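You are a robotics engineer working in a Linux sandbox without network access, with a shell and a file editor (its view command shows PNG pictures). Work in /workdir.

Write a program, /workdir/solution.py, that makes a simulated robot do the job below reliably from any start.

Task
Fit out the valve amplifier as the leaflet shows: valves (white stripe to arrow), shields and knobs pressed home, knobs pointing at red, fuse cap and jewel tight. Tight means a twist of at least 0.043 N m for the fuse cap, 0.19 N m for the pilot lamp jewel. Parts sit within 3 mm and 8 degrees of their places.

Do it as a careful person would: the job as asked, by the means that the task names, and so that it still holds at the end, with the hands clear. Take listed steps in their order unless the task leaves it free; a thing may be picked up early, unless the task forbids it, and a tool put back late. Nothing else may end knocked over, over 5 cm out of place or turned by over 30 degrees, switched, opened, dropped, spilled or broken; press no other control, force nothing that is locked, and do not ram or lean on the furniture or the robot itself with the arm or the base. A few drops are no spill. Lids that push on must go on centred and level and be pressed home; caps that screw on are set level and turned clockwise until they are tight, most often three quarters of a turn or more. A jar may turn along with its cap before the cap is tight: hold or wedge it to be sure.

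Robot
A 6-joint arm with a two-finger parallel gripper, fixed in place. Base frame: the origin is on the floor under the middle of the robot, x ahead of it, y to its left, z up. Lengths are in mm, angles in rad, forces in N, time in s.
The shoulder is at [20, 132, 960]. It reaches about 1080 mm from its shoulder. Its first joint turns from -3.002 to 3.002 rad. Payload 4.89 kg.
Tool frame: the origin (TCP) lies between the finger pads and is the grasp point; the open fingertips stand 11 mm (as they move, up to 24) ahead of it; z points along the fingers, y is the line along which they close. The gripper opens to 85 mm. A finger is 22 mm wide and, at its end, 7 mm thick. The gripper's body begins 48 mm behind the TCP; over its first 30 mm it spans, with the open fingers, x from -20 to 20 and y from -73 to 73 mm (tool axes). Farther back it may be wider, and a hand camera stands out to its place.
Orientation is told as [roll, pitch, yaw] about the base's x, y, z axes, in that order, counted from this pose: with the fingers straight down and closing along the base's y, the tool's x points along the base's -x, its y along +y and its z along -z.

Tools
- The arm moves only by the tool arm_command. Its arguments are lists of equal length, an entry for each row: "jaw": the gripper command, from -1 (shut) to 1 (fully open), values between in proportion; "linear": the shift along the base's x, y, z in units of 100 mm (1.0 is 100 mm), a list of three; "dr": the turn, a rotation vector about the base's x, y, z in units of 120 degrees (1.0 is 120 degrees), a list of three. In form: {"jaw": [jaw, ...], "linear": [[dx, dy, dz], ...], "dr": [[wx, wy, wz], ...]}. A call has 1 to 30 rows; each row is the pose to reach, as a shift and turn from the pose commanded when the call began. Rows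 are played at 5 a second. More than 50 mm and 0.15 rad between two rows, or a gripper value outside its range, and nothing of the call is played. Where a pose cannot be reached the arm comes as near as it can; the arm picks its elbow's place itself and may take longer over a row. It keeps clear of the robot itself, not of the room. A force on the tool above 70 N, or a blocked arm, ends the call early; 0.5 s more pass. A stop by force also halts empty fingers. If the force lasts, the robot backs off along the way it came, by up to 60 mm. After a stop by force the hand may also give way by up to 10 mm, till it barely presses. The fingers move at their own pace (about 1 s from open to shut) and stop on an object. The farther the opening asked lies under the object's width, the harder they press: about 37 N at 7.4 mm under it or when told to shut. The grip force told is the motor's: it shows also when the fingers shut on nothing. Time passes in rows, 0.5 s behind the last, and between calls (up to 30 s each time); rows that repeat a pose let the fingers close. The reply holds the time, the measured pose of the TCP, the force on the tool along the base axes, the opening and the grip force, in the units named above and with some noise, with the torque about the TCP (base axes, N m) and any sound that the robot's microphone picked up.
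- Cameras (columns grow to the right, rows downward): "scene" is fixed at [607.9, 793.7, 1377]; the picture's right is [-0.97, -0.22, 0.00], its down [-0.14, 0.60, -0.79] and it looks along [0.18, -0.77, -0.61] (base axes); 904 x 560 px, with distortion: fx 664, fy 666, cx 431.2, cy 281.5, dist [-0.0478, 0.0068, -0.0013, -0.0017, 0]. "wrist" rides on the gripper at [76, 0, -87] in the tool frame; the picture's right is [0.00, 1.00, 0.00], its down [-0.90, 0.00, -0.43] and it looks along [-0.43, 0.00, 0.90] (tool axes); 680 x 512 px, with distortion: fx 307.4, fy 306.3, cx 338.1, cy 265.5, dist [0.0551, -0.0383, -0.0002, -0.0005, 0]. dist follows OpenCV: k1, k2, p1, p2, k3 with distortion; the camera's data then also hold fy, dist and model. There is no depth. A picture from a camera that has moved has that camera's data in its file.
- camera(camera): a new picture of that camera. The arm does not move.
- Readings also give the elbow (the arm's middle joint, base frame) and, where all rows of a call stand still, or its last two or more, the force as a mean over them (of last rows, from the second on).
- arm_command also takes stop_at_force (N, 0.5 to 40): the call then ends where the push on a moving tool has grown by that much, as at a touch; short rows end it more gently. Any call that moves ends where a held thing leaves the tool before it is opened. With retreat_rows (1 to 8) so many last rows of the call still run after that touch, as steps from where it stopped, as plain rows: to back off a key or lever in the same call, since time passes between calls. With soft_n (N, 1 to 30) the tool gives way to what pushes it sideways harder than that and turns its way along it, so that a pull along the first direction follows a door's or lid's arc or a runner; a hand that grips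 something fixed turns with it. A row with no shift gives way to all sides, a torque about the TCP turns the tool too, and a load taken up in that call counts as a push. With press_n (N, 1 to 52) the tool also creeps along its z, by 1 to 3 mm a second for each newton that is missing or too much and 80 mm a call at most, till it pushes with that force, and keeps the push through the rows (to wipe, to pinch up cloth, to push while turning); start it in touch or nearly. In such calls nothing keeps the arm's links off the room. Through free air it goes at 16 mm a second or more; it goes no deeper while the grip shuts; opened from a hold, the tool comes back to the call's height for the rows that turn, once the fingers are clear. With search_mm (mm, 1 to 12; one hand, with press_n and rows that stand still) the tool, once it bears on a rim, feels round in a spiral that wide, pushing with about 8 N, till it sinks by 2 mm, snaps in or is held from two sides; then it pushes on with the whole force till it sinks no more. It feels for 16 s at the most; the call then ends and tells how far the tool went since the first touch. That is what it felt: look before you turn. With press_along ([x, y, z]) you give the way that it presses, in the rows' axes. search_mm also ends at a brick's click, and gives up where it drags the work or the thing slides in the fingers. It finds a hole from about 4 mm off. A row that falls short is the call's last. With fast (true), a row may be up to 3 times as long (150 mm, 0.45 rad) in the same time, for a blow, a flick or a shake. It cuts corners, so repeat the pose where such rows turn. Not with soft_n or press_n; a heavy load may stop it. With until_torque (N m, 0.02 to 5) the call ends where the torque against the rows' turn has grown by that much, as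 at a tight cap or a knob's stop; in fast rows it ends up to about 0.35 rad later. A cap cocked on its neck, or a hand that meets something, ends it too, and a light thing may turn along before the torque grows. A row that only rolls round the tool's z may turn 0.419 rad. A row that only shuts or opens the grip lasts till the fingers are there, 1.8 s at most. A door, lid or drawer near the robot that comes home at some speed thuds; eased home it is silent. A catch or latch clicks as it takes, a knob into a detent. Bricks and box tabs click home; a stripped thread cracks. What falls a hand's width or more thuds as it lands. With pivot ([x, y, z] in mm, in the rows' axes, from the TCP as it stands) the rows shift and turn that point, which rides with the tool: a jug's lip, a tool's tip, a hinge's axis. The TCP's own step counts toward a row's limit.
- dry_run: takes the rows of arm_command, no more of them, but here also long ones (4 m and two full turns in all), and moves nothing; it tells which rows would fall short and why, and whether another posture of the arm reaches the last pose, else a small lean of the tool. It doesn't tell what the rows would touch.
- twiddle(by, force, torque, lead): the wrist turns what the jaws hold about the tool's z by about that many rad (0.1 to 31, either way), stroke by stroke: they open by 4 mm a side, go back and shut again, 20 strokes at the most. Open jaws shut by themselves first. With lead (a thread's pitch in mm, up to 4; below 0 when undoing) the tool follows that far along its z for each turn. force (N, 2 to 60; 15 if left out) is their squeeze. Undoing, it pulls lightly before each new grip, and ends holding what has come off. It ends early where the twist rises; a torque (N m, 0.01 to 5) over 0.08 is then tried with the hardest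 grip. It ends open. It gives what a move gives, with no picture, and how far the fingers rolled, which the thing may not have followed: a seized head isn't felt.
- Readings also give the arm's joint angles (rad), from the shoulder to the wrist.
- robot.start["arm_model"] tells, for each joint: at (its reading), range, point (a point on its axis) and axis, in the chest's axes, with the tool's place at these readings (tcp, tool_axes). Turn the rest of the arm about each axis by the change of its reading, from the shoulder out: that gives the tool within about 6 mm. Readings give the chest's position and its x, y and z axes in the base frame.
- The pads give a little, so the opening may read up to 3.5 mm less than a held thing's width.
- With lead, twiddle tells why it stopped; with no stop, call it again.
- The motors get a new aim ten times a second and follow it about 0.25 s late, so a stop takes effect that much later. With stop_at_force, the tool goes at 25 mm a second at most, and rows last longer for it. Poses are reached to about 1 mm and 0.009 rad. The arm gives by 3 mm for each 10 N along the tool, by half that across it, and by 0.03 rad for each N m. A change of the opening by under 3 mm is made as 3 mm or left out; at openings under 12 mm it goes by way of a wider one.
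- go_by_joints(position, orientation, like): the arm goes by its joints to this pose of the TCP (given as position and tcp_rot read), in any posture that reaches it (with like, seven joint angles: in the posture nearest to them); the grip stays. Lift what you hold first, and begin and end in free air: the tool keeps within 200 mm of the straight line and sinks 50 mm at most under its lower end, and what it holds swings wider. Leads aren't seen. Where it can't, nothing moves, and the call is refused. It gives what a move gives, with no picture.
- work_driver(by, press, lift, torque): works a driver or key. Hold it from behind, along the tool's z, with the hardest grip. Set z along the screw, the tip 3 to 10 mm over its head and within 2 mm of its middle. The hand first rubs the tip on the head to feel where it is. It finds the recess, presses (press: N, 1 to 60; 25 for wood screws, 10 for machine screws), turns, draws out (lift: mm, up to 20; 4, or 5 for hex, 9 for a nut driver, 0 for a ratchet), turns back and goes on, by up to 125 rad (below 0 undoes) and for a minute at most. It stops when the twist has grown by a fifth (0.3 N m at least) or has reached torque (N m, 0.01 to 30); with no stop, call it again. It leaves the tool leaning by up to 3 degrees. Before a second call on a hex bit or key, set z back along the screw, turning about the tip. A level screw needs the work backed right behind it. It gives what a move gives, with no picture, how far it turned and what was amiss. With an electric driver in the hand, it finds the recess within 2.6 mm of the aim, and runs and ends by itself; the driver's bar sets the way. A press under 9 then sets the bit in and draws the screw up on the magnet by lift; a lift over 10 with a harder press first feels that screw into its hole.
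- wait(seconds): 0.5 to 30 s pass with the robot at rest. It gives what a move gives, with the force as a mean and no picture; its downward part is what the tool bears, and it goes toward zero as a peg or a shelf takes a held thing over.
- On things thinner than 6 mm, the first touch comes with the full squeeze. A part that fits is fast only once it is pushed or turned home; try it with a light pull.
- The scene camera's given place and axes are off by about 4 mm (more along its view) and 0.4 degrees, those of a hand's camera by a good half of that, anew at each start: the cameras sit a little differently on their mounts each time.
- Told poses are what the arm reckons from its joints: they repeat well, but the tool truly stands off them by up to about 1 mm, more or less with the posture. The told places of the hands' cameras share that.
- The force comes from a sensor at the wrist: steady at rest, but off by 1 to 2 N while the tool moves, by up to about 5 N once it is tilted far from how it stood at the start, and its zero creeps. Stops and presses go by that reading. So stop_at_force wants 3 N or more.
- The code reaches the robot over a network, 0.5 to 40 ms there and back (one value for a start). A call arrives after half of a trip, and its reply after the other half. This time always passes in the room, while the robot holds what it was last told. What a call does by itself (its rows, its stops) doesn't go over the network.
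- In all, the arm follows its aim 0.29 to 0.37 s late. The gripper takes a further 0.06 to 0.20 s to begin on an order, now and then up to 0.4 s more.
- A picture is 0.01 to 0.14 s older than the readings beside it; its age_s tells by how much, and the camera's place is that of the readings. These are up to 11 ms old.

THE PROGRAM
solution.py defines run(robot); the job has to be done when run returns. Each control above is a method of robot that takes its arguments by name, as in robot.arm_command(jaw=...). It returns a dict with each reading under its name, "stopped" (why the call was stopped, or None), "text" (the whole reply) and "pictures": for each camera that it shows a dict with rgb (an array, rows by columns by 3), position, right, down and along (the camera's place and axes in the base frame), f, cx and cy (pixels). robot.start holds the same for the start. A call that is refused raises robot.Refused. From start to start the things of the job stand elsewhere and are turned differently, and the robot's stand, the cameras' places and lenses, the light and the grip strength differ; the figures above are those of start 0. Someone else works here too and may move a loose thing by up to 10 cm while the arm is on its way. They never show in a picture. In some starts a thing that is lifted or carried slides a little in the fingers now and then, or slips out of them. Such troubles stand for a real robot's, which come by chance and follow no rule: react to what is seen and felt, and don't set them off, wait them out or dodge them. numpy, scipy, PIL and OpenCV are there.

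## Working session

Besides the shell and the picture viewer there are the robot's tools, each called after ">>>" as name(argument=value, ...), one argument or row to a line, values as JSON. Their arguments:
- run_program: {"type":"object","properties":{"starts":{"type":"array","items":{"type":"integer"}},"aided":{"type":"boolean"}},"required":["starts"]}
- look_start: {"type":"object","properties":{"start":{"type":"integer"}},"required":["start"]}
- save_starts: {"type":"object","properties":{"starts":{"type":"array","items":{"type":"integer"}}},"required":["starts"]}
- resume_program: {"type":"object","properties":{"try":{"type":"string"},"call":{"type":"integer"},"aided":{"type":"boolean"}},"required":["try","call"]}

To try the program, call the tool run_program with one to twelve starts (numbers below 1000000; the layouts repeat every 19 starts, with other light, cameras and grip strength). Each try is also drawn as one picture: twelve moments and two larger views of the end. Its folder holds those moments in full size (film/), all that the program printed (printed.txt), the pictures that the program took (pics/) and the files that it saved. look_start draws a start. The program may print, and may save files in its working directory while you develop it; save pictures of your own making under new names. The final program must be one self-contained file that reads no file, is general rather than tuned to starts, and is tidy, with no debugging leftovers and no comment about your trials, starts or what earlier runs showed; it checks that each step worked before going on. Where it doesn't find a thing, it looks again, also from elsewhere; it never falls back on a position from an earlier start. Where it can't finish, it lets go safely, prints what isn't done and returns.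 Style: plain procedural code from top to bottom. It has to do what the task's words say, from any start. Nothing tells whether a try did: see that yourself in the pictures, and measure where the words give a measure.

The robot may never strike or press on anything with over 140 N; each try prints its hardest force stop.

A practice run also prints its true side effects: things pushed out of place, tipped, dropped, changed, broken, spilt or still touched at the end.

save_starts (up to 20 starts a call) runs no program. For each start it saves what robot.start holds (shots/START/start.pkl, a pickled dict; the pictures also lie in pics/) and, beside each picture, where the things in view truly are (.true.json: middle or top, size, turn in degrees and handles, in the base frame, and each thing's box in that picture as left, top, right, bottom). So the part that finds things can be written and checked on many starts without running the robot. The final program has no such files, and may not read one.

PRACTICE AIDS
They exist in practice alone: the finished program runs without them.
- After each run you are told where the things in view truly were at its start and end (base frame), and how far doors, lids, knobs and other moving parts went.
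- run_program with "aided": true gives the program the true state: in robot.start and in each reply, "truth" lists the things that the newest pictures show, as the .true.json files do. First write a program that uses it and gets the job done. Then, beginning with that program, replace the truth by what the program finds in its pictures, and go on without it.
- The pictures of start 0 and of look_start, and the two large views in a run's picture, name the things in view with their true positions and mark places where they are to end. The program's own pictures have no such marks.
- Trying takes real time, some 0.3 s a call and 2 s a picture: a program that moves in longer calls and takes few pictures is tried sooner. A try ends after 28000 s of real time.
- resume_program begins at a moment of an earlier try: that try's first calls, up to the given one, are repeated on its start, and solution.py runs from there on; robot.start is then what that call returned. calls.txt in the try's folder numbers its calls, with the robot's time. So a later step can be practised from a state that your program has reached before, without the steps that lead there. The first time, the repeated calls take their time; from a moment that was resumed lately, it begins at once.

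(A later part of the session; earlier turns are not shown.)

View /workdir/v/a.png

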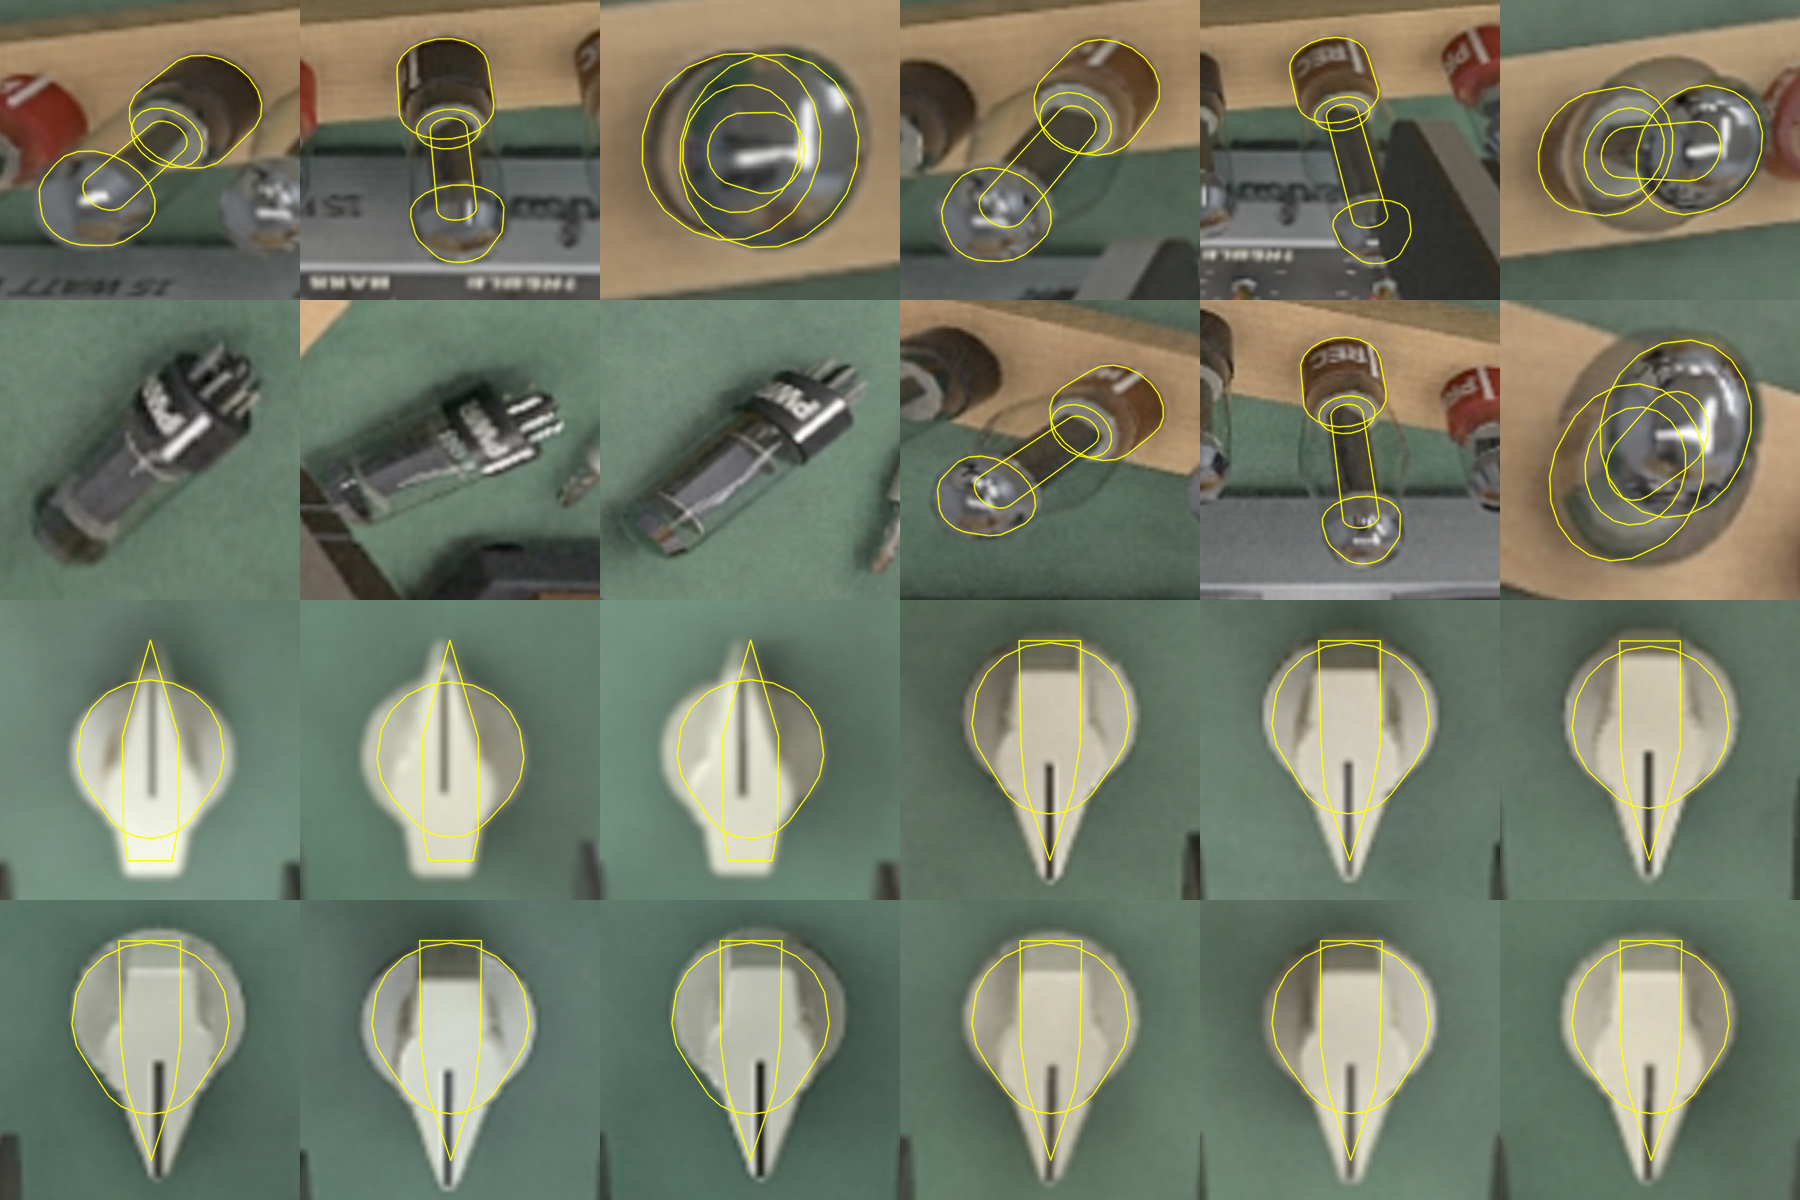

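```bash
cd /workdir && ls && ls src dev runs | head -80 && wc -l src/* dev/* && cat src/a_head.py
```

```text
dev
pics
runs
shots
solution.py
src
start0
v
dev:
ba0.py
base.py
c4.npy
cam.py
hand.py
lg.sh
lib.py
log.sh
m1.py
m2.py
mont.py
stub.py
t1.py
t2.py
t3.py
t4.py
t5.py
t6.py
t7.py
truthlib.py

runs:
002_start4
003_start4
004_start4
005_start4
006_start4
007_start28
007_start9
008_start0
008_start1
008_start2
008_start4
009_start0
010_start1
010_start10
010_start11
010_start12
010_start14
010_start2
010_start3
010_start6
010_start8

src:
a_head.py
b_room.py
c_motion.py
d_pictures.py
e_looks.py
s_skills.py
  129 src/a_head.py
  159 src/b_room.py
   86 src/c_motion.py
  140 src/d_pictures.py
  254 src/e_looks.py
  140 src/s_skills.py
   39 dev/ba0.py
   94 dev/base.py
    1 dev/c4.npy
   40 dev/cam.py
   23 dev/hand.py
    2 dev/lg.sh
   24 dev/lib.py
    1 dev/log.sh
   10 dev/m1.py
   20 dev/m2.py
   19 dev/mont.py
   73 dev/stub.py
   21 dev/t1.py
   14 dev/t2.py
    5 dev/t3.py
   10 dev/t4.py
   27 dev/t5.py
   19 dev/t6.py
   14 dev/t7.py
   21 dev/truthlib.py
 1385 total
"""Fits out the valve amplifier in the order of its leaflet.

Lengths are in mm, angles in rad, forces in N. Poses are 4 x 4 matrices in the robot's base frame.
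A part's own frame stands at its foot with z along its axis; a valve's stripe lies towards -y and a
knob points towards +y. The chassis frame lies in the middle of the deck, with the controls at -y.
"""
from types import SimpleNamespace as Record

import cv2
import numpy as np
from scipy import ndimage
from scipy.optimize import least_squares
from scipy.spatial.transform import Rotation

# ---------------------------------------------------------------- the things of the job

BENCH = 740.0
DECK = BENCH + 55
BLOCK_TOP = BENCH + 20
BLOCK_HOLES = (-120, -60, 0, 60, 120)
PINS = 13.5
VALVES = ("preamp valve", "power valve", "rectifier valve")

# outline: (height, radius) from the foot up.  width: between the pads.  hold: height at which the tool's
# axis crosses the part's.  low: lowest height for the fingertips.  entry: height above home at which the part
# rests once it has found its hole.  rise: height above home at which it hangs free.  push: force that seats it.
KINDS = {
    "preamp valve": Record(outline=[(0, 15.75), (18, 15.75), (18.1, 14), (46, 14), (52, 10), (54.5, 3)],
                           width=28, hold=35, low=20, entry=11.5, rise=27, push=27),
    "power valve": Record(outline=[(0, 15.75), (18, 15.75), (18.1, 14.75), (64, 14.75), (70, 10), (72.5, 3)],
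                          width=29.5, hold=44, low=26, entry=11.5, rise=27, push=27),
    "rectifier valve": Record(outline=[(0, 15.75), (18, 15.75), (18.1, 14.75), (50, 19.5), (70, 14), (80, 13), (88, 4)],
                              width=38, hold=50, low=33, entry=11.5, rise=27, push=27),
    "shield": Record(outline=[(0, 20), (60, 20), (66, 17.5)], width=40, hold=46, low=28, entry=12, rise=64, push=25),
    "fuse": Record(outline=[(0, 3.15), (32, 3.15)], width=6.3, hold=27, low=21, entry=7, rise=25, push=0),
    "jewel": Record(outline=[(0, 9.75), (9, 9.75), (14, 7), (17, 2)], width=19.5, hold=6, low=1.5, entry=4, rise=16, push=0),
    "fuse cap": Record(outline=[(0, 9.5), (16, 9.5)], width=19, hold=10, low=2.5, entry=5, rise=18, push=0),
    "knob": Record(outline=[(0, 13), (16, 13)], width=14.4, hold=11, low=4.5, entry=8, rise=18, push=22),
}

# The leaflet's steps: what goes in, and where its foot ends in the chassis frame.
STEPS = (
    ("preamp valve", (-145, 0, 4)), ("preamp valve", (-75, 0, 4)),
    ("shield", (-145, 0, 1)), ("shield", (-75, 0, 1)),
    ("power valve", (-5, 0, 4)), ("power valve", (60, 0, 4)),
    ("rectifier valve", (135, 0, 4)),
    ("fuse", (135, -60, -1)), ("fuse cap", (135, -60, 13)), ("jewel", (65, -60, 3)),
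    ("knob", (-140, -60, 4)), ("knob", (-75, -60, 4)), ("knob", (-10, -60, 4)),
)
TIGHT = {"fuse cap": 0.043, "jewel": 0.19}

# ---------------------------------------------------------------- geometry

UP = np.array([0.0, 0.0, 1.0])
FINGERS_DOWN = np.diag([-1.0, 1.0, -1.0, 1.0])
FIRST_JOINT = np.array([60.0, 0.0, 960.0])


def shift(x, y, z):
    pose = np.eye(4)
    pose[:3, 3] = x, y, z
    return pose


def turn(x, y, z):
    pose = np.eye(4)
    pose[:3, :3] = cv2.Rodrigues(np.array([x, y, z], float))[0]
    return pose


def raised(pose, by):
    return shift(0, 0, by) @ pose


def inverse(pose):
    return np.linalg.inv(pose)


def placed(pose, points):
    return np.asarray(points, float) @ pose[:3, :3].T + pose[:3, 3]


def nudged(pose, by):
    """The pose shifted by by[:3] and turned about its own origin by by[3:], both in base axes."""
    result = turn(*by[3:]) @ pose
    result[:3, 3] = pose[:3, 3] + by[:3]
    return result


def difference(start, end):
    """The nudge that takes start to end."""
    return np.r_[end[:3, 3] - start[:3, 3], Rotation.from_matrix(end[:3, :3] @ start[:3, :3].T).as_rotvec()]


def length(vector):
    return np.linalg.norm(vector, axis=-1)


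def unit(vector):
    return vector / np.maximum(length(vector), 1e-9)[..., None]


def wrapped(angle):
    return (angle + np.pi) % (2 * np.pi) - np.pi


def heading(vector):
    return np.arctan2(vector[1], vector[0])


def outward(point):
    """The level direction from the robot to a point."""
    return unit((point - FIRST_JOINT) * (1, 1, 0))


def swing(axis):
    """The shortest rotation vector that takes the vertical to this axis."""
    return unit(np.cross(UP, axis)) * np.arccos(np.clip(axis[2], -1, 1))


def ring(radius, height, count):
    angles = np.arange(count) * 2 * np.pi / count
    return np.c_[radius * np.cos(angles), radius * np.sin(angles), np.full(count, float(height))]


def lattice(xs, ys, zs):
    return np.stack(np.meshgrid(xs, ys, zs, indexing="ij"), -1).reshape(-1, 3).astype(float)
```

```bash
cd /workdir && cat src/b_room.py src/c_motion.py
```

```text
# ---------------------------------------------------------------- reach and clearance

def arm_posture(tool):
    """Reach to spare, the last joint's angle, and points along the wrist's links."""
    along = tool[:3, 2]
    wrist = tool[:3, 3] - 242 * along
    x, y, _ = wrist - FIRST_JOINT
    first = np.arctan2(y, x) - np.arcsin(min(134 / np.hypot(x, y), 1))
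    side = np.array([-np.sin(first), np.cos(first), 0])
    link = unit(np.cross(side, along))
    forearm = wrist + 100 * link - 134 * side
    stretch = length(forearm - FIRST_JOINT)
    roll = np.arctan2(-link @ tool[:3, 1], link @ tool[:3, 0])
    return Record(spare=min(817 - stretch, stretch - 260), roll=roll,
                  links=np.array([wrist, wrist + 100 * link, forearm + 67 * side, forearm]))


def fingertip(width):
    """How far the fingertips stand ahead of the TCP at this opening."""
    return np.interp(width, (30, 40, 60, 85), (24, 22.3, 18.6, 11))


def hand_boxes(width):
    """The half of the hand at +y as rounded boxes in the tool frame: middles, half sizes and radii."""
    tip, pad = fingertip(width), width / 2
    knuckle = 62 + width / 8
    boxes = np.array([
        (-11, 11, pad, pad + 8, tip - 20, tip, 0),
        (-11, 11, pad, pad + 15, tip - 38, tip - 20, 0),
        (-14, 14, pad, pad + 31, -80, tip - 38, 0),
        (-20, 20, 0, pad + 25, -80, tip - 45, 0),
        (-14, 14, 0, knuckle, -95, tip - 68, 0),
        (-30, 30, 0, 40, -100, -72, 0),
        (0, 0, 0, 0, -240, -105, 41),
        (-55, -38, 0, 20, -122, -84, 0),
        (30, 100, 0, 15, -122, -80, 0)], float)
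    return (boxes[:, 1:6:2] + boxes[:, 0:6:2]) / 2, (boxes[:, 1:6:2] - boxes[:, 0:6:2]) / 2, boxes[:, 6]


def clearance(points, tool, width, load=None):
    """The gap, up to 30 mm, between the points and the hand, its wrist and the part that it carries."""
    middles, halves, radii = hand_boxes(width)
    local = placed(inverse(tool), points)
    local[:, 1] = np.abs(local[:, 1])
    near = local[(np.abs(local[:, 0] - 22) < 108) & (local[:, 1] < 103) & (local[:, 2] < 54)]
    gaps = [30.0, np.min(length(np.maximum(np.abs(near[:, None] - middles) - halves, 0)) - radii, initial=30)]
    slope = tool[2, :3] * (1, 0, 1) - np.abs(tool[2, :3]) * (0, 1, 0)
    above_bench = tool[2, 3] + middles @ slope - halves @ np.abs(slope) - radii - BENCH
    gaps += [above_bench[1:].min(), 12 * above_bench[0]]
    for link in arm_posture(tool).links:
        high = points[points[:, 2] > link[2] - 92]
        gaps += [np.min(length(high - link), initial=92) - 62, link[2] - 62 - BENCH]
    if load is not None:
        outline = np.array(KINDS[load.kind].outline)
        local = placed(load.grasp @ inverse(tool), points)
        below = np.maximum(-PINS * (load.kind in VALVES) - local[:, 2], local[:, 2] - outline[-1, 0])
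        beside = length(local[:, :2]) - outline[:, 1].max()
        gaps.append(np.hypot(np.maximum(below, 0), np.maximum(beside, 0)).min())
    return min(gaps)


def box_points(x0, x1, y0, y1, z0, z1):
    """Points on the top and the sides of a box."""
    points = lattice(*(np.linspace(a, b, int((b - a) / 7) + 2) for a, b in ((x0, x1), (y0, y1), (z0, z1))))
    return points[np.isin(points[:, 0], (x0, x1)) | np.isin(points[:, 1], (y0, y1)) | (points[:, 2] == z1)]


def round_points(outline):
    """Points on the top and the side of a turned shape."""
    heights, radii = np.transpose(outline)
    levels = np.linspace(heights[0], heights[-1], int(np.ptp(heights) / 6) + 2)
    return np.vstack([ring(np.interp(z, heights, radii), z, 16) for z in levels] + [ring(radii[-1] / 2, heights[-1], 6)])


def chassis_points():
    posts = [(-110, 68, 16, 50), (-145, 0, 17.5, 9), (-75, 0, 17.5, 9), (135, -60, 5, 9), (65, -60, 3, 9),
             (-140, -60, 1, 12), (-75, -60, 1, 12), (-10, -60, 1, 12)]
    return np.vstack([box_points(-180, 180, -95, 95, -55, -9), box_points(72, 158, 44, 92, 0, 67),
                      box_points(-54, 14, 44, 92, 0, 53)]
                     + [round_points([(0, radius), (top, radius)]) + (x, y, 0) for x, y, radius, top in posts]
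                     + [lattice(np.linspace(-180, 180, 70), (-95, 95), 0), lattice((-180, 180), np.linspace(-95, 95, 38), 0)])


def obstacles(job, but=None):
    """Points on everything that stands on the bench."""
    clouds = [job.clutter, placed(job.chassis, chassis_points())]
    if job.block is not None:
        clouds.append(placed(job.block, box_points(-150, 150, -26, 26, -20, 0)))
    if job.fuse_block is not None:
        clouds.append(placed(job.fuse_block, round_points([(-16, 28), (0, 28)])))
    for part in job.loose:
        if part is not but:
            clouds.append(placed(part.pose, round_points(KINDS[part.kind].outline)))
    for kind, place in job.fitted:
        clouds.append(placed(job.chassis, round_points(KINDS[kind].outline) + place))
    return np.vstack(clouds)


# ---------------------------------------------------------------- choosing a grasp

GRASP_TURNS = np.radians(np.arange(0, 360, 10))
UPRIGHT_TILTS = np.radians([0, 5, -5, 10, -10, 14, -14, 18, -18, 21, -21, 24, -24, 27, -27, 30, -30])
SIDE_TILTS = np.radians([45, -45, 35, -35, 55, -55, 25, -25, 15, -15, 65, -65])
OPEN_BY = 14


def grasp_pose(kind, about, tilt, upright):
    """The tool's pose in the part's frame: turned about the part's axis, then tilted about the closing line."""
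    shape = KINDS[kind]
    depth = (shape.hold - shape.low - 11 * abs(np.sin(tilt))) / np.cos(tilt) if upright else 6
    return (shift(0, 0, shape.hold) @ turn(0, 0, about) @ turn(0, tilt, 0) @ FINGERS_DOWN
            @ shift(0, 0, depth - fingertip(shape.width)))


def backed_off(tool, by):
    """The tool drawn back as nearly upward as the plane of its pads allows."""
    return shift(*(by * unit(UP - tool[2, 1] * tool[:3, 1]))) @ tool


def pose_cost(points, tool, width, rise):
    """How awkward it is to work at this pose and up to rise above it; infinite where it can't be done."""
    low, high = arm_posture(tool), arm_posture(raised(tool, rise))
    spare = min(low.spare, high.spare)
    if spare < 4 or abs(low.roll) > 2.95:
        return np.inf
    gap = clearance(points, tool, width)
    if gap < 3:
        return np.inf
    return (max(0, 1 - spare / 25) * 2) ** 2 + (max(0, 1 - gap / 14) * 3) ** 2 + max(0, abs(low.roll) - 2.5) * 4 + abs(low.roll) / 20


def plan_grasp(job, part, goals, keyed, tilts, stroke=0):
    """The best way to take a part to one of the goals, or None.

    Unless it is keyed, the part may arrive turned about its axis. The hand has to be free to turn with it there
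    by stroke steps either way."""
    shape, points, best = KINDS[part.kind], obstacles(job, part), None
    upright = part.pose[2, 2] > 0.97
    for tilt in tilts:
        grasps = [grasp_pose(part.kind, about, tilt, upright) for about in GRASP_TURNS]
        start = np.full(len(grasps), 4 * abs(abs(tilt) - tilts[0]))
        if best is not None and start[0] >= best.cost:
            continue
        if part.kind == "knob" and upright:
            start[np.abs(np.cos(GRASP_TURNS)) > 0.01] = np.inf
        if part.kind in VALVES and keyed:
            start += np.maximum(np.abs(wrapped(GRASP_TURNS - np.pi / 2)) - 0.3, 0) ** 2 * 5
        for i in np.flatnonzero(np.isfinite(start)):
            start[i] += pose_cost(points, part.pose @ grasps[i], shape.width + OPEN_BY, 25) + 8 * abs((part.pose @ grasps[i])[2, 1])
        for goal in goals if np.isfinite(start).any() else ():
            end = np.array([pose_cost(points, goal @ grasp, shape.width + 9, shape.rise) if np.isfinite(cost) or not keyed else np.inf
                            for grasp, cost in zip(grasps, start)])
            end = np.mean([np.roll(end, k) for k in range(-stroke, stroke + 1)], axis=0)
            i, j = [np.argmin(start + end)] * 2 if keyed else (np.argmin(start), np.argmin(end))
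            if start[i] + end[j] < (np.inf if best is None else best.cost):
                best = Record(cost=start[i] + end[j], grasp=grasps[i], goal=goal @ grasps[j] @ inverse(grasps[i]))
    return best


# ---------------------------------------------------------------- moving the arm

TRAVEL_HEIGHT = 945.0


def measured(job):
    pose = shift(*job.reply["position"])
    pose[:3, :3] = Rotation.from_euler("xyz", job.reply["tcp_rot"]).as_matrix()
    return pose @ FINGERS_DOWN


def play(job, poses, widths=None, **options):
    """Plays the poses as rows. Tells whether all of them were played."""
    widths = [job.width] * len(poses) if widths is None else widths
    for first in range(0, len(poses), 21):
        rows = np.array([difference(job.aim, pose) for pose in poses[first:first + 21]])
        last = first + len(rows) - 1
        job.reply = job.robot.arm_command(
            jaw=[float(width) / 42.5 - 1 for width in widths[first:last + 1]], linear=(rows[:, :3] / 100).tolist(),
            dr=(rows[:, 3:] / np.radians(120)).tolist(), **options)
        job.heard += job.reply["text"]
        job.aim, job.width = poses[last], widths[last]
        error = difference(job.aim, measured(job))
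        cut_short = job.reply["stopped"] or "out of reach" in job.reply["text"]
        drifted = length(job.reply["force"]) < 6 and (length(error[:3]) > 1 or length(error[3:]) > 0.01)
        if cut_short or drifted or "press_n" in options:
            job.aim = measured(job)
        if cut_short:
            return False
    return True


def line(start, end, step=40.0):
    """Evenly spaced poses from start (left out) to end."""
    whole = difference(start, end)
    count = int(max(length(whole[:3]) / step, length(whole[3:]) / 0.13)) + 1
    return [nudged(start, whole * k / count) for k in range(1, count + 1)]


def move(job, pose, step=40.0, **options):
    return play(job, line(job.aim, pose, step) + [pose], **options)


def set_fingers(job, width):
    play(job, [job.aim], [width])


def within_reach(tool):
    """The pose, leant outward and drawn in by as little as lets the arm reach it."""
    out = outward(tool[:3, 3])
    for _ in range(100):
        if arm_posture(tool).spare >= 3:
            break
        tool = nudged(tool, np.r_[-0.5 * out, 0.005 * np.cross(out, UP)])
    return tool


def crossing(start, end):
    """Poses from start to end that turn the way round which the last joint allows."""
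    leans = [swing(-pose[:3, 2]) for pose in (start, end)]
    first, last = (heading((turn(*-lean) @ pose @ FINGERS_DOWN)[:, 0]) for lean, pose in zip(leans, (start, end)))
    step, lean, short = end[:3, 3] - start[:3, 3], leans[1] - leans[0], wrapped(last - first)
    ways = []
    for roll in (short, short - np.copysign(2 * np.pi, short)):
        count = int(max(length(step) / 40, (length(lean) + abs(roll)) / 0.125)) + 1
        ways.append([within_reach(shift(*(start[:3, 3] + s * step)) @ turn(*(leans[0] + s * lean))
                                  @ turn(0, 0, first + s * roll) @ FINGERS_DOWN) for s in np.linspace(0, 1, count + 1)])
    return min(ways, key=lambda way: np.abs(np.diff([arm_posture(pose).roll for pose in way])).sum())


def travel(job, goal, width=None):
    """Goes up, across and down to a pose, no higher than it takes to keep well clear of everything."""
    points = obstacles(job, job.held)
    width = job.width if width is None else width
    span = KINDS[job.held.kind].width if job.held else max(width, job.width)
    lowest = max(job.aim[2, 3], goal[2, 3])
    for height in np.arange(lowest, max(lowest, 1010) + 1, 15):
        way = crossing(raised(job.aim, height - job.aim[2, 3]), raised(goal, height - goal[2, 3]))
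        if all(clearance(points, pose, span, job.held) > 18 for a, b in zip(way, way[1:]) for pose in [a] + line(a, b, 22)):
            break
    lift = line(job.aim, way[0], 25)
    poses = lift + [pose for a, b in zip([way[0]] + way, way + [way[-1]]) for pose in line(a, b, 48)]
    poses = [within_reach(pose) for pose in poses + line(way[-1], goal, 25) + [goal]]
    return play(job, poses, [job.width] * len(lift) + [width] * (len(poses) - len(lift)))
```

```bash
cd /workdir && cat src/d_pictures.py src/e_looks.py
```

```text
# ---------------------------------------------------------------- pictures

def view_of(job, shot, camera):
    """A picture without its distortion, with the hand and the blank border marked as hidden."""
    lens = np.array([[shot["f"], 0, shot["cx"]], [0, shot.get("fy", shot["f"]), shot["cy"]], [0, 0, 1]])
    distortion = np.array(shot.get("dist", np.zeros(5)), float)
    rgb = np.ascontiguousarray(shot["rgb"], np.uint8)
    view = Record(rgb=cv2.undistort(rgb, lens, distortion).astype(np.float32), lens=lens, told=np.eye(4))
    view.told[:3] = np.transpose([shot["right"], shot["down"], shot["along"], shot["position"]])
    set_mount(view, job.mount if camera == "wrist" else np.zeros(6))
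    hidden = np.uint8(cv2.undistort(np.full(rgb.shape[:2], 255, np.uint8), lens, distortion) < 250)
    if camera == "wrist":
        middles, halves, _ = hand_boxes(job.reply["opening"])
        for middle, half in zip(middles[:6], halves):
            for side in (1, -1):
                corners = (middle + half * lattice((-1, 1), (-1, 1), (-1, 1))) * (1, side, 1)
                paint(hidden, pixels(view, placed(measured(job), corners)), 1)
    view.hidden = cv2.dilate(hidden, np.ones((5, 5), np.uint8)) > 0
    return view


def take_picture(job, camera="wrist"):
    return view_of(job, job.robot.camera(camera=camera)["pictures"][camera], camera)


def set_mount(view, mount):
    """Places the camera: mount is how far it sits from its told pose, in its own axes."""
    view.pose = view.told @ shift(*mount[:3]) @ turn(*mount[3:])
    view.matrix = view.lens @ inverse(view.pose)[:3]


def pixels(view, points):
    seen = points @ view.matrix[:, :3].T + view.matrix[:, 3]
    return seen[..., :2] / np.maximum(seen[..., 2:], 10)


def paint(image, corners, value):
    cv2.fillConvexPoly(image, cv2.convexHull(np.int32(np.clip(corners, -8000, 8000) * 16)), value, shift=4)


def sampled(view, image, points):
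    """The image's values at a grid of points in the room, and whether each is in sight."""
    spots = np.float32(np.clip(pixels(view, points), -9, 9999))
    ahead = (points - view.pose[:3, 3]) @ view.pose[:3, 2] > 10
    in_sight = cv2.remap(np.uint8(~view.hidden), spots, None, cv2.INTER_NEAREST) > 0
    return cv2.remap(image, spots, None, cv2.INTER_LINEAR), in_sight & ahead


def sheet(half_x, half_y, step):
    """A level grid of points round the origin, x along its rows."""
    xs, ys = np.meshgrid(np.arange(-half_x, half_x + step / 2, step), np.arange(-half_y, half_y + step / 2, step))
    return np.dstack([xs, ys, np.zeros_like(xs)])


# ---------------------------------------------------------------- finding the chassis

SOCKETS = [place[0] for kind, place in STEPS if kind in VALVES]
SHAFTS = [place[0] for kind, place in STEPS if kind == "knob"]
# Patches of the deck that are easy to match: middle and half size.
LANDMARKS = ([((x, 0, 4), (10.5, 10.5)) for x in SOCKETS] + [((x, -29, 0), (10, 10)) for x in SOCKETS]
             + [((x + side, -58, 0), (7, 16)) for x in SHAFTS for side in (-19, 19)])


def deck_shade(points):
    """How bright the deck is in red light at these points of the chassis frame."""
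    x, y = points[..., 0], points[..., 1]
    shade = np.where((np.abs(x) < 180) & (np.abs(y) < 95), 0.6, 0.25)
    shade[(np.abs(x) < 176) & (np.abs(y + 63.5) < 27.5)] = 0.15
    shade[((np.abs(x - 115) < 43) | (np.abs(x + 20) < 34)) & (np.abs(y - 68) < 22)] = 0.15
    for socket in SOCKETS:
        spot = x - socket + 1j * y
        pin = 8.75 * np.exp(1j * (np.floor(np.angle(spot) * 4 / np.pi) + 0.5) * np.pi / 4)
        shade[np.abs(spot) < 14.3] = 0.85
        shade[(np.abs(spot) < 4) | (np.abs(spot - pin) < 1.4) | (np.abs(spot + 4.3j) < 1.3)] = 0.15
        shade[(y > -33.4) & (y < -21.4 - 2 * np.abs(x - socket))] = 0.15
    for shaft in SHAFTS:
        spot = y + 60 + 1j * (x - shaft)
        tick = spot * np.exp(-1j * np.clip(np.round(np.angle(spot) * 6 / np.pi), -4, 4) * np.pi / 6)
        shade[(np.abs(tick.real - 18.75) < 2.25) & (np.abs(tick.imag) < 0.6)] = 0.85
    return np.float32(shade)


def spot_chassis(view):
    """The chassis pose that best matches a picture, and how well it does."""
    step, middle = 4.0, np.array([600, 0, DECK])
    red, in_sight = sampled(view, cv2.GaussianBlur(view.rgb[..., 0], (0, 0), 1), sheet(800, 1200, step) + middle)
    red = np.where(in_sight, red, np.median(view.rgb[..., 0])) + np.float32(np.indices(red.shape).sum(0) % 2 * 8)
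    best = (-1, None)
    for yaw in np.radians(np.arange(0, 360, 3)):
        local = placed(turn(0, 0, -yaw), sheet(220, 220, step))
        mask = np.float32((np.abs(local[..., 0]) < 190) & (np.abs(local[..., 1]) < 100))
        match = cv2.matchTemplate(red, cv2.GaussianBlur(deck_shade(local), (0, 0), 0.8), cv2.TM_CCOEFF_NORMED, mask=mask)
        _, score, _, (column, row) = cv2.minMaxLoc(np.nan_to_num(match, posinf=0, neginf=0))
        if score > best[0]:
            best = (score, shift(*(middle + (column * step - 580, row * step - 980, 0))) @ turn(0, 0, yaw))
    return best


def sight_landmarks(view, chassis, reach):
    """The landmarks found within reach mm of where they should be, each as its chassis point and its pixel."""
    found, step = [], 0.5
    for middle, (half_x, half_y) in LANDMARKS:
        patch, in_sight = sampled(view, view.rgb, placed(chassis, sheet(half_x + reach, half_y + reach, step) + middle))
        if in_sight.mean() < 0.5:
            continue
        blur = length(placed(chassis, middle) - view.pose[:3, 3]) / view.lens[0, 0] * 0.7
        fine = cv2.GaussianBlur(deck_shade(sheet(half_x, half_y, step / 3) + middle), (0, 0), 3 * blur / step)
        match = cv2.matchTemplate(patch[..., 0].copy(), fine[::3, ::3].copy(), cv2.TM_CCOEFF_NORMED)
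        _, score, _, peak = cv2.minMaxLoc(cv2.resize(match, None, fx=5, fy=5, interpolation=cv2.INTER_LANCZOS4))
        offset = (np.array(peak) - 2) / 5 * step - reach
        if score > (0.93 if middle[1] == -29 else 0.75) and np.abs(offset).max() < reach - step:
            found.append((middle, pixels(view, placed(chassis, np.r_[offset, 0] + middle))))
    return found


def locate_chassis(job, views, reaches, calibrate=False):
    """Refines the chassis pose, and if asked the wrist camera's mount, from the landmarks. Tells how many agree."""
    agreeing = 0
    for reach in reaches:
        sightings = [(view, sight_landmarks(view, job.chassis, reach)) for view in views]
        sightings = [(view, *map(np.array, zip(*found))) for view, found in sightings if found]
        if not sightings:
            return 0
        leeway = np.r_[reach / 3, reach / 3, reach / 1000, np.repeat((2.5, 0.005), 3) * calibrate]

        def errors(guess):
            change = guess * leeway
            chassis = job.chassis @ shift(*change[:2], 0) @ turn(0, 0, change[2])
            for view in views:
                set_mount(view, job.mount + change[3:])
            misses = [pixels(view, placed(chassis, points)) - spots for view, points, spots in sightings]
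            return np.r_[np.vstack(misses).ravel(), guess]

        best = least_squares(errors, np.zeros(9), loss="soft_l1" if reach > 6 else "cauchy").x
        agreeing = int((length(errors(best)[:-9].reshape(-1, 2)) < 2.5).sum())
        change = best * leeway
        job.chassis, job.mount = job.chassis @ shift(*change[:2], 0) @ turn(0, 0, change[2]), job.mount + change[3:]
    return agreeing


# ---------------------------------------------------------------- what the things look like

# Ranges of log brightness, redness and yellowness, each counted from that of the bench's green mat.
MATERIALS = {
    "mat": ((-0.7, 0.35), (-0.10, 0.07), (-0.06, 0.08)),
    "black": ((-3.0, -0.4), (0.10, 0.42), (-0.22, 0.12)),
    "sooty": ((-3.0, -0.8), (-0.02, 0.32), (-0.22, 0.02)),
    "charcoal": ((-3.0, 0.0), (0.15, 0.38), (-0.22, -0.04)),
    "hollow": ((-3.0, -0.5), (-0.15, 0.25), (-0.15, 0.08)),
    "chrome": ((-1.1, 0.8), (0.16, 0.35), (-0.25, -0.02)),
    "grey": ((-0.5, 0.4), (0.18, 0.32), (-0.15, 0.00)),
    "metal": ((0.1, 1.2), (0.17, 0.35), (-0.22, -0.04)),
    "paint": ((-0.6, 0.8), (0.13, 0.25), (-0.21, -0.12)),
    "cream": ((-0.15, 1.1), (0.21, 0.33), (-0.08, 0.10)),
    "red": ((-1.4, 0.2), (0.70, 2.50), (-0.20, 0.20)),
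    "brown": ((-1.0, -0.05), (0.45, 0.68), (-0.03, 0.35)),
    "wood": ((0.1, 0.8), (0.36, 0.50), (0.07, 0.20)),
    "shaded wood": ((-1.1, -0.1), (0.33, 0.62), (0.05, 0.38)),
    "mirror": ((-3.0, 3.0), (-3.0, 3.0), (-3.0, 3.0)),
}
MATERIAL_NUMBER = {name: number for number, name in enumerate(MATERIALS)}
MATERIAL_RANGES = np.float32(list(MATERIALS.values()))


def turned(*outline):
    return np.vstack([ring(radius, height, 20) for height, radius in outline])


def valve_pieces(material, top, radius):
    return [(material, turned((0, 15.75), (18, 15.75))), ("grey", turned((26, 10.5))),
            ("black", turned((26, 6), (top - 16, 6))),
            ("chrome", turned((top - 15, radius - 0.5), (top - 9, radius - 1.5), (top - 3, radius - 6), (top, 2)))]


# Each thing as convex pieces: material and corners. The first piece is the one that is searched for.
PIECES = {
    "preamp valve": valve_pieces("red", 54.5, 14),
    "power valve": valve_pieces("black", 72.5, 14.75),
    "rectifier valve": valve_pieces("brown", 88, 13.5),
    "shield": [("metal", turned((66, 17.5))), ("hollow", turned((66.5, 9))), ("mirror", turned((0, 20), (60, 20)))],
    "fuse": [("metal", turned((0, 3.15), (32, 3.15)))],
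    "jewel": [("red", turned((9, 8), (12, 7.4), (15, 5.2), (17, 1))), ("mirror", turned((0, 9.75), (9, 9.75)))],
    "fuse cap": [("charcoal", turned((16, 9.3))), ("sooty", turned((0, 9.5), (15, 9.5)))],
    "knob": [("cream", turned((0, 10.5), (3, 10.5), (16, 6.5))),
             ("cream", np.vstack([lattice((-4, 4), (-12, 3), 3), lattice((-3, 3), (-10, 3), 16), (0, 17.5, 3), (0, 14, 15)]))],
    "valve block": [("wood", lattice((-150, 150), (-26, 26), 0)), ("shaded wood", lattice((-150, 150), (-26, 26), (-20, 0)))]
                   + [("shaded wood", turned((0.5, 11)) + (x, 0, 0)) for x in BLOCK_HOLES],
    "fuse block": [("wood", lattice((-22, 22), (-18, 18), 0)), ("shaded wood", lattice((-22, 22), (-18, 18), (-16, 0)))],
    "chassis": [("paint", lattice((-180, 180), (-95, 95), (-55, 0))), ("charcoal", lattice((-176, 176), (-91, -36), 0)),
                ("charcoal", np.vstack([lattice((72, 158), (57, 79), (0, 67)), lattice((82, 148), (44, 92), (8, 57))])),
                ("charcoal", np.vstack([lattice((-54, 14), (57, 79), (0, 53)), lattice((-45, 5), (44, 92), (7, 45))])),
                ("metal", turned((0, 16), (51, 16)) + (-110, 68, 0))]
               + [("mirror", turned((0, 19), (8, 19)) + (x, 0, 0)) for x in SOCKETS]
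               + [("mirror", turned((0, 11), (13, 6)) + (x, -60, 0)) for x in SHAFTS + [65]],
}


def in_painting_order(view, kind, pose):
    """The thing's pieces as material and pixels, those that lie behind first."""
    eye = placed(inverse(pose), view.pose[:3, 3])
    pieces = sorted(PIECES[kind], key=lambda piece: -abs(eye[2] - piece[1][:, 2].mean()))
    return [(material, pixels(view, placed(pose, corners))) for material, corners in pieces]


def tints(view):
    """Each pixel's brightness, redness and yellowness, counted from the mat's."""
    if not hasattr(view, "tints"):
        red, green, blue = np.moveaxis(np.log(cv2.GaussianBlur(view.rgb, (0, 0), 0.8) + 10), -1, 0)
        view.tints = np.dstack([green, red - green, green - blue])
        mat = (red - green < -0.14) & (green - blue > 0.03) & ~view.hidden
        view.tints -= np.median(view.tints[mat], axis=0) if mat.sum() > 2000 else np.float32((4.65, -0.24, 0.18))
    return view.tints


def likeness(tint, material):
    """From 0 to 1, how well the tints suit the material, given by its number, or one for each pixel."""
    ranges = MATERIAL_RANGES[material]
    excess = (tint - np.clip(tint, ranges[..., 0], ranges[..., 1])) / np.float32((0.2, 0.05, 0.04))
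    return np.exp(-0.5 * np.einsum("...i,...i", excess, excess))


def known_things(job, but=None):
    """Kind and pose of everything that has been found."""
    return ([("chassis", job.chassis)] + [(thing.kind, thing.pose) for thing in job.blocks + job.loose if thing is not but]
            + [(kind, job.chassis @ shift(*place)) for kind, place in job.fitted])


def backdrop(view, things, point=None):
    """The material expected at each pixel, and where known things hide what is at the point."""
    eye = view.pose[:3, 3]
    expected, hidden = np.zeros(view.hidden.shape, np.uint8), np.uint8(view.hidden)
    for kind, pose in sorted(things, key=lambda thing: (thing[0] in KINDS, -length(thing[1][:3, 3] - eye))):
        for material, corners in in_painting_order(view, kind, pose):
            paint(expected, corners, MATERIAL_NUMBER[material])
        if point is not None:
            local_eye, local_point = placed(inverse(pose), [eye, point])
            for _, corners in PIECES[kind]:
                nearest = np.clip(local_point, corners.min(0), corners.max(0))
                if (local_eye - nearest) @ (local_point - nearest) < 0:
                    paint(hidden, pixels(view, placed(pose, corners)), 1)
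    return expected, hidden > 0


# ---------------------------------------------------------------- matching a thing to pictures

def cut_outs(views, things, kind, pose, margin):
    """From each view, the patch round a thing, with how much better than the backdrop each of its materials suits."""
    corners = placed(pose, np.vstack([piece[1] for piece in PIECES[kind]]))
    middle, patches = corners.mean(0), []
    materials = sorted({piece[0] for piece in PIECES[kind]} - {"mirror"})
    for view in views:
        spots = pixels(view, corners)
        border = margin * view.lens[0, 0] / max((middle - view.pose[:3, 3]) @ view.pose[:3, 2], 10) + 4
        left, top = np.int32(np.clip(spots.min(0) - border, 0, view.hidden.shape[::-1]))
        right, bottom = np.int32(np.clip(spots.max(0) + border, 0, view.hidden.shape[::-1]))
        if min(right - left, bottom - top) < 1.5 * border:
            continue
        window = np.s_[top:bottom, left:right]
        expected, hidden = (image[window] for image in backdrop(view, things, middle))
        shown = ~hidden & (expected != MATERIAL_NUMBER["mirror"]) & ((expected == 0) | (kind in KINDS))
        behind = likeness(tints(view)[window], expected)
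        suits = np.array([behind] + [likeness(tints(view)[window], MATERIAL_NUMBER[name]) for name in materials])
        gains = np.array([cv2.GaussianBlur((suit - behind) * shown, (0, 0), 0.8) for suit in suits])
        patches.append(Record(view=view, corner=(left, top), shown=shown, suits=suits, gains=gains, materials=["mirror"] + materials))
    return patches


def drawn(patch, kind, pose):
    """The thing in the patch: 0 beside it, else 1 plus the place of the material in the patch's list."""
    image = np.zeros(patch.shown.shape, np.uint8)
    for material, corners in in_painting_order(patch.view, kind, pose):
        paint(image, corners - patch.corner, 1 + patch.materials.index(material))
    return image


def evidence(patches, kind, pose):
    """How many more pixels are accounted for with the thing at this pose than without it."""
    total = 0.0
    for patch in patches:
        image = drawn(patch, kind, pose)
        total += sum(patch.gains[k][image == k + 1].sum() for k in range(1, len(patch.gains)))
    return total


def agreement(patches, kind, pose):
    """From 0 to 1, how well the pictures show the thing at this pose, with the backdrop all round it."""
    main, gains, rims = [[]], [[]], [[]]
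    for patch in patches:
        image = drawn(patch, kind, pose)
        near, far = (cv2.dilate(image, np.ones((size, size), np.uint8)) > 0 for size in (5, 11))
        rims.append(patch.suits[0][far & ~near & patch.shown])
        gains += [patch.gains[k][(image == k + 1) & patch.shown] for k in range(1, len(patch.gains))]
        k = patch.materials.index(PIECES[kind][0][0])
        main.append(patch.suits[k][(image == k + 1) & patch.shown])
    main, gain, rim = (max(np.concatenate(values).sum() / (sum(map(len, values)) + 25), 0) for values in (main, gains, rims))
    return np.sqrt(main * gain) * rim


def best_pose(score, start, steps, finest):
    """Climbs to the nudge of the start pose that scores best; steps are the first strides along the six ways."""
    strides = [stride for stride in np.diag(np.array(steps, float)) if stride.any()]
    nudge, best, scale = np.zeros(6), score(start), 1.0
    for _ in range(80):
        before = best
        for stride in strides:
            for sense in (scale, -scale):
                trial = score(nudged(start, nudge + sense * stride))
                if trial > best:
                    nudge, best = nudge + sense * stride, trial
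                    break
        scale /= 1 if best > before else 2
        if scale < finest:
            break
    return nudged(start, nudge)


def floor_under(job, points):
    """The height of what a thing would rest on at these points."""
    floor = np.full(points.shape[:-1], BENCH)
    for kind, pose in known_things(job)[:1 + len(job.blocks)]:
        inside = (np.abs(placed(inverse(pose), points)) < PIECES[kind][0][1].max(0))[..., :2].all(-1)
        floor[inside] = pose[2, 3]
    return floor


def resting(kind, pose, floor):
    """The pose let down till the thing rests on the floor, or in the hole of a block if it stands upright there."""
    corners = np.vstack([piece[1] for piece in PIECES[kind]] + [ring(8, -PINS, 12)] * (kind in VALVES))
    in_hole = pose[2, 2] > 0.999 and BENCH < floor < DECK
    sunk = in_hole * (PINS if kind in VALVES else 12 if kind == "fuse" else 0)
    return raised(pose, floor - sunk - (corners @ pose[2, :3]).min() - pose[2, 3])


def match(patches, kind, pose, floor, stride=3.0, finest=0.04, may_tip=True):
    """The resting pose near the given one that suits the patches best."""
    upright = pose[2, 2] > 0.999
    spin = {"knob": 0.2, "fuse block": 0.1, "valve block": 0.03}.get(kind, 0) if upright else 0.12
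    tip = 0.12 * (may_tip and not upright)
    middle = shift(*np.vstack([piece[1] for piece in PIECES[kind]]).mean(0))

    def settled(centred):
        return resting(kind, centred @ inverse(middle), floor)

    return settled(best_pose(lambda trial: evidence(patches, kind, settled(trial)), pose @ middle,
                             (stride, stride, 0, tip, tip, spin), finest))


def stances(kind):
    """The ways in which a thing of this kind may rest: lists of turns that differ only in heading."""
    headings = [turn(0, 0, yaw) for yaw in np.radians(np.arange(0, 360, 20))]
    ways = [headings if kind in ("knob", "valve block", "fuse block") else headings[:1]]
    if kind in VALVES:
        ways.append([way @ turn(0, tilt, 0) for tilt in (np.pi / 2, 1.0, 0.55) for way in headings])
    return ways


def bench_sheet(job, step):
    """A grid over the part of the bench round the chassis, with the robot's side in its first rows."""
    return placed(bench_frame(job) @ shift(-130, 0, 0) @ turn(0, 0, -np.pi / 2), sheet(520, 270, step))


def bench_frame(job):
    """On the bench under the middle of the chassis, with x across the chassis and away from the robot."""
    across = job.chassis[:3, 1] * np.sign(job.chassis[:3, 1] @ outward(job.chassis[:3, 3]))
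    return shift(*job.chassis[:2, 3], BENCH) @ turn(0, 0, heading(across))


def likely_poses(job, views, kind):
    """Where things of this kind that are not known yet may be: agreement and pose, the best first."""
    things, (material, corners), found = known_things(job), PIECES[kind][0], []
    grid = bench_sheet(job, 2.5)
    floors = floor_under(job, grid)
    gains = [likeness(tints(view), MATERIAL_NUMBER[material]) * (1 - likeness(tints(view), backdrop(view, things)[0])) for view in views]
    size = min(np.ptp(corners[:, 1]), 40) / 2.5
    for ways in stances(kind):
        for floor in np.unique(floors):
            grid[floors == floor, 2] = placed(resting(kind, ways[0], floor), corners.mean(0))[2]
        values, in_sight = map(np.array, zip(*(sampled(view, gain, grid) for view, gain in zip(views, gains))))
        votes = np.float32((values * in_sight).sum(0) / (in_sight.sum(0) + 0.3))
        votes = (cv2.GaussianBlur(votes, (0, 0), size / 4) - 0.8 * cv2.GaussianBlur(votes, (0, 0), size)) * job.open_bench(grid)
        peaks = np.argwhere((votes == ndimage.maximum_filter(votes, int(size) + 3)) & (votes > 0.06))
        for peak in sorted(map(tuple, peaks), key=lambda at: -votes[at])[:5]:
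            starts = [resting(kind, shift(*grid[peak]) @ way @ shift(*-corners.mean(0)), floors[peak]) for way in ways]
            margin = 150 if kind == "valve block" else 15 if starts[0][2, 2] > 0.999 else 75
            patches = cut_outs(views, things, kind, starts[0], margin)
            start = max(starts, key=lambda pose: evidence(patches, kind, pose))
            if kind == "valve block":
                start = max((start @ shift(x, 0, 0) for x in range(-140, 141, 20)), key=lambda pose: evidence(patches, kind, pose))
            patches = cut_outs(views, things, kind, start, 20)
            pose = match(patches, kind, start, floors[peak], finest=0.1)
            found.append((agreement(patches, kind, pose), pose))
    return sorted(found, key=lambda pair: -pair[0])
```

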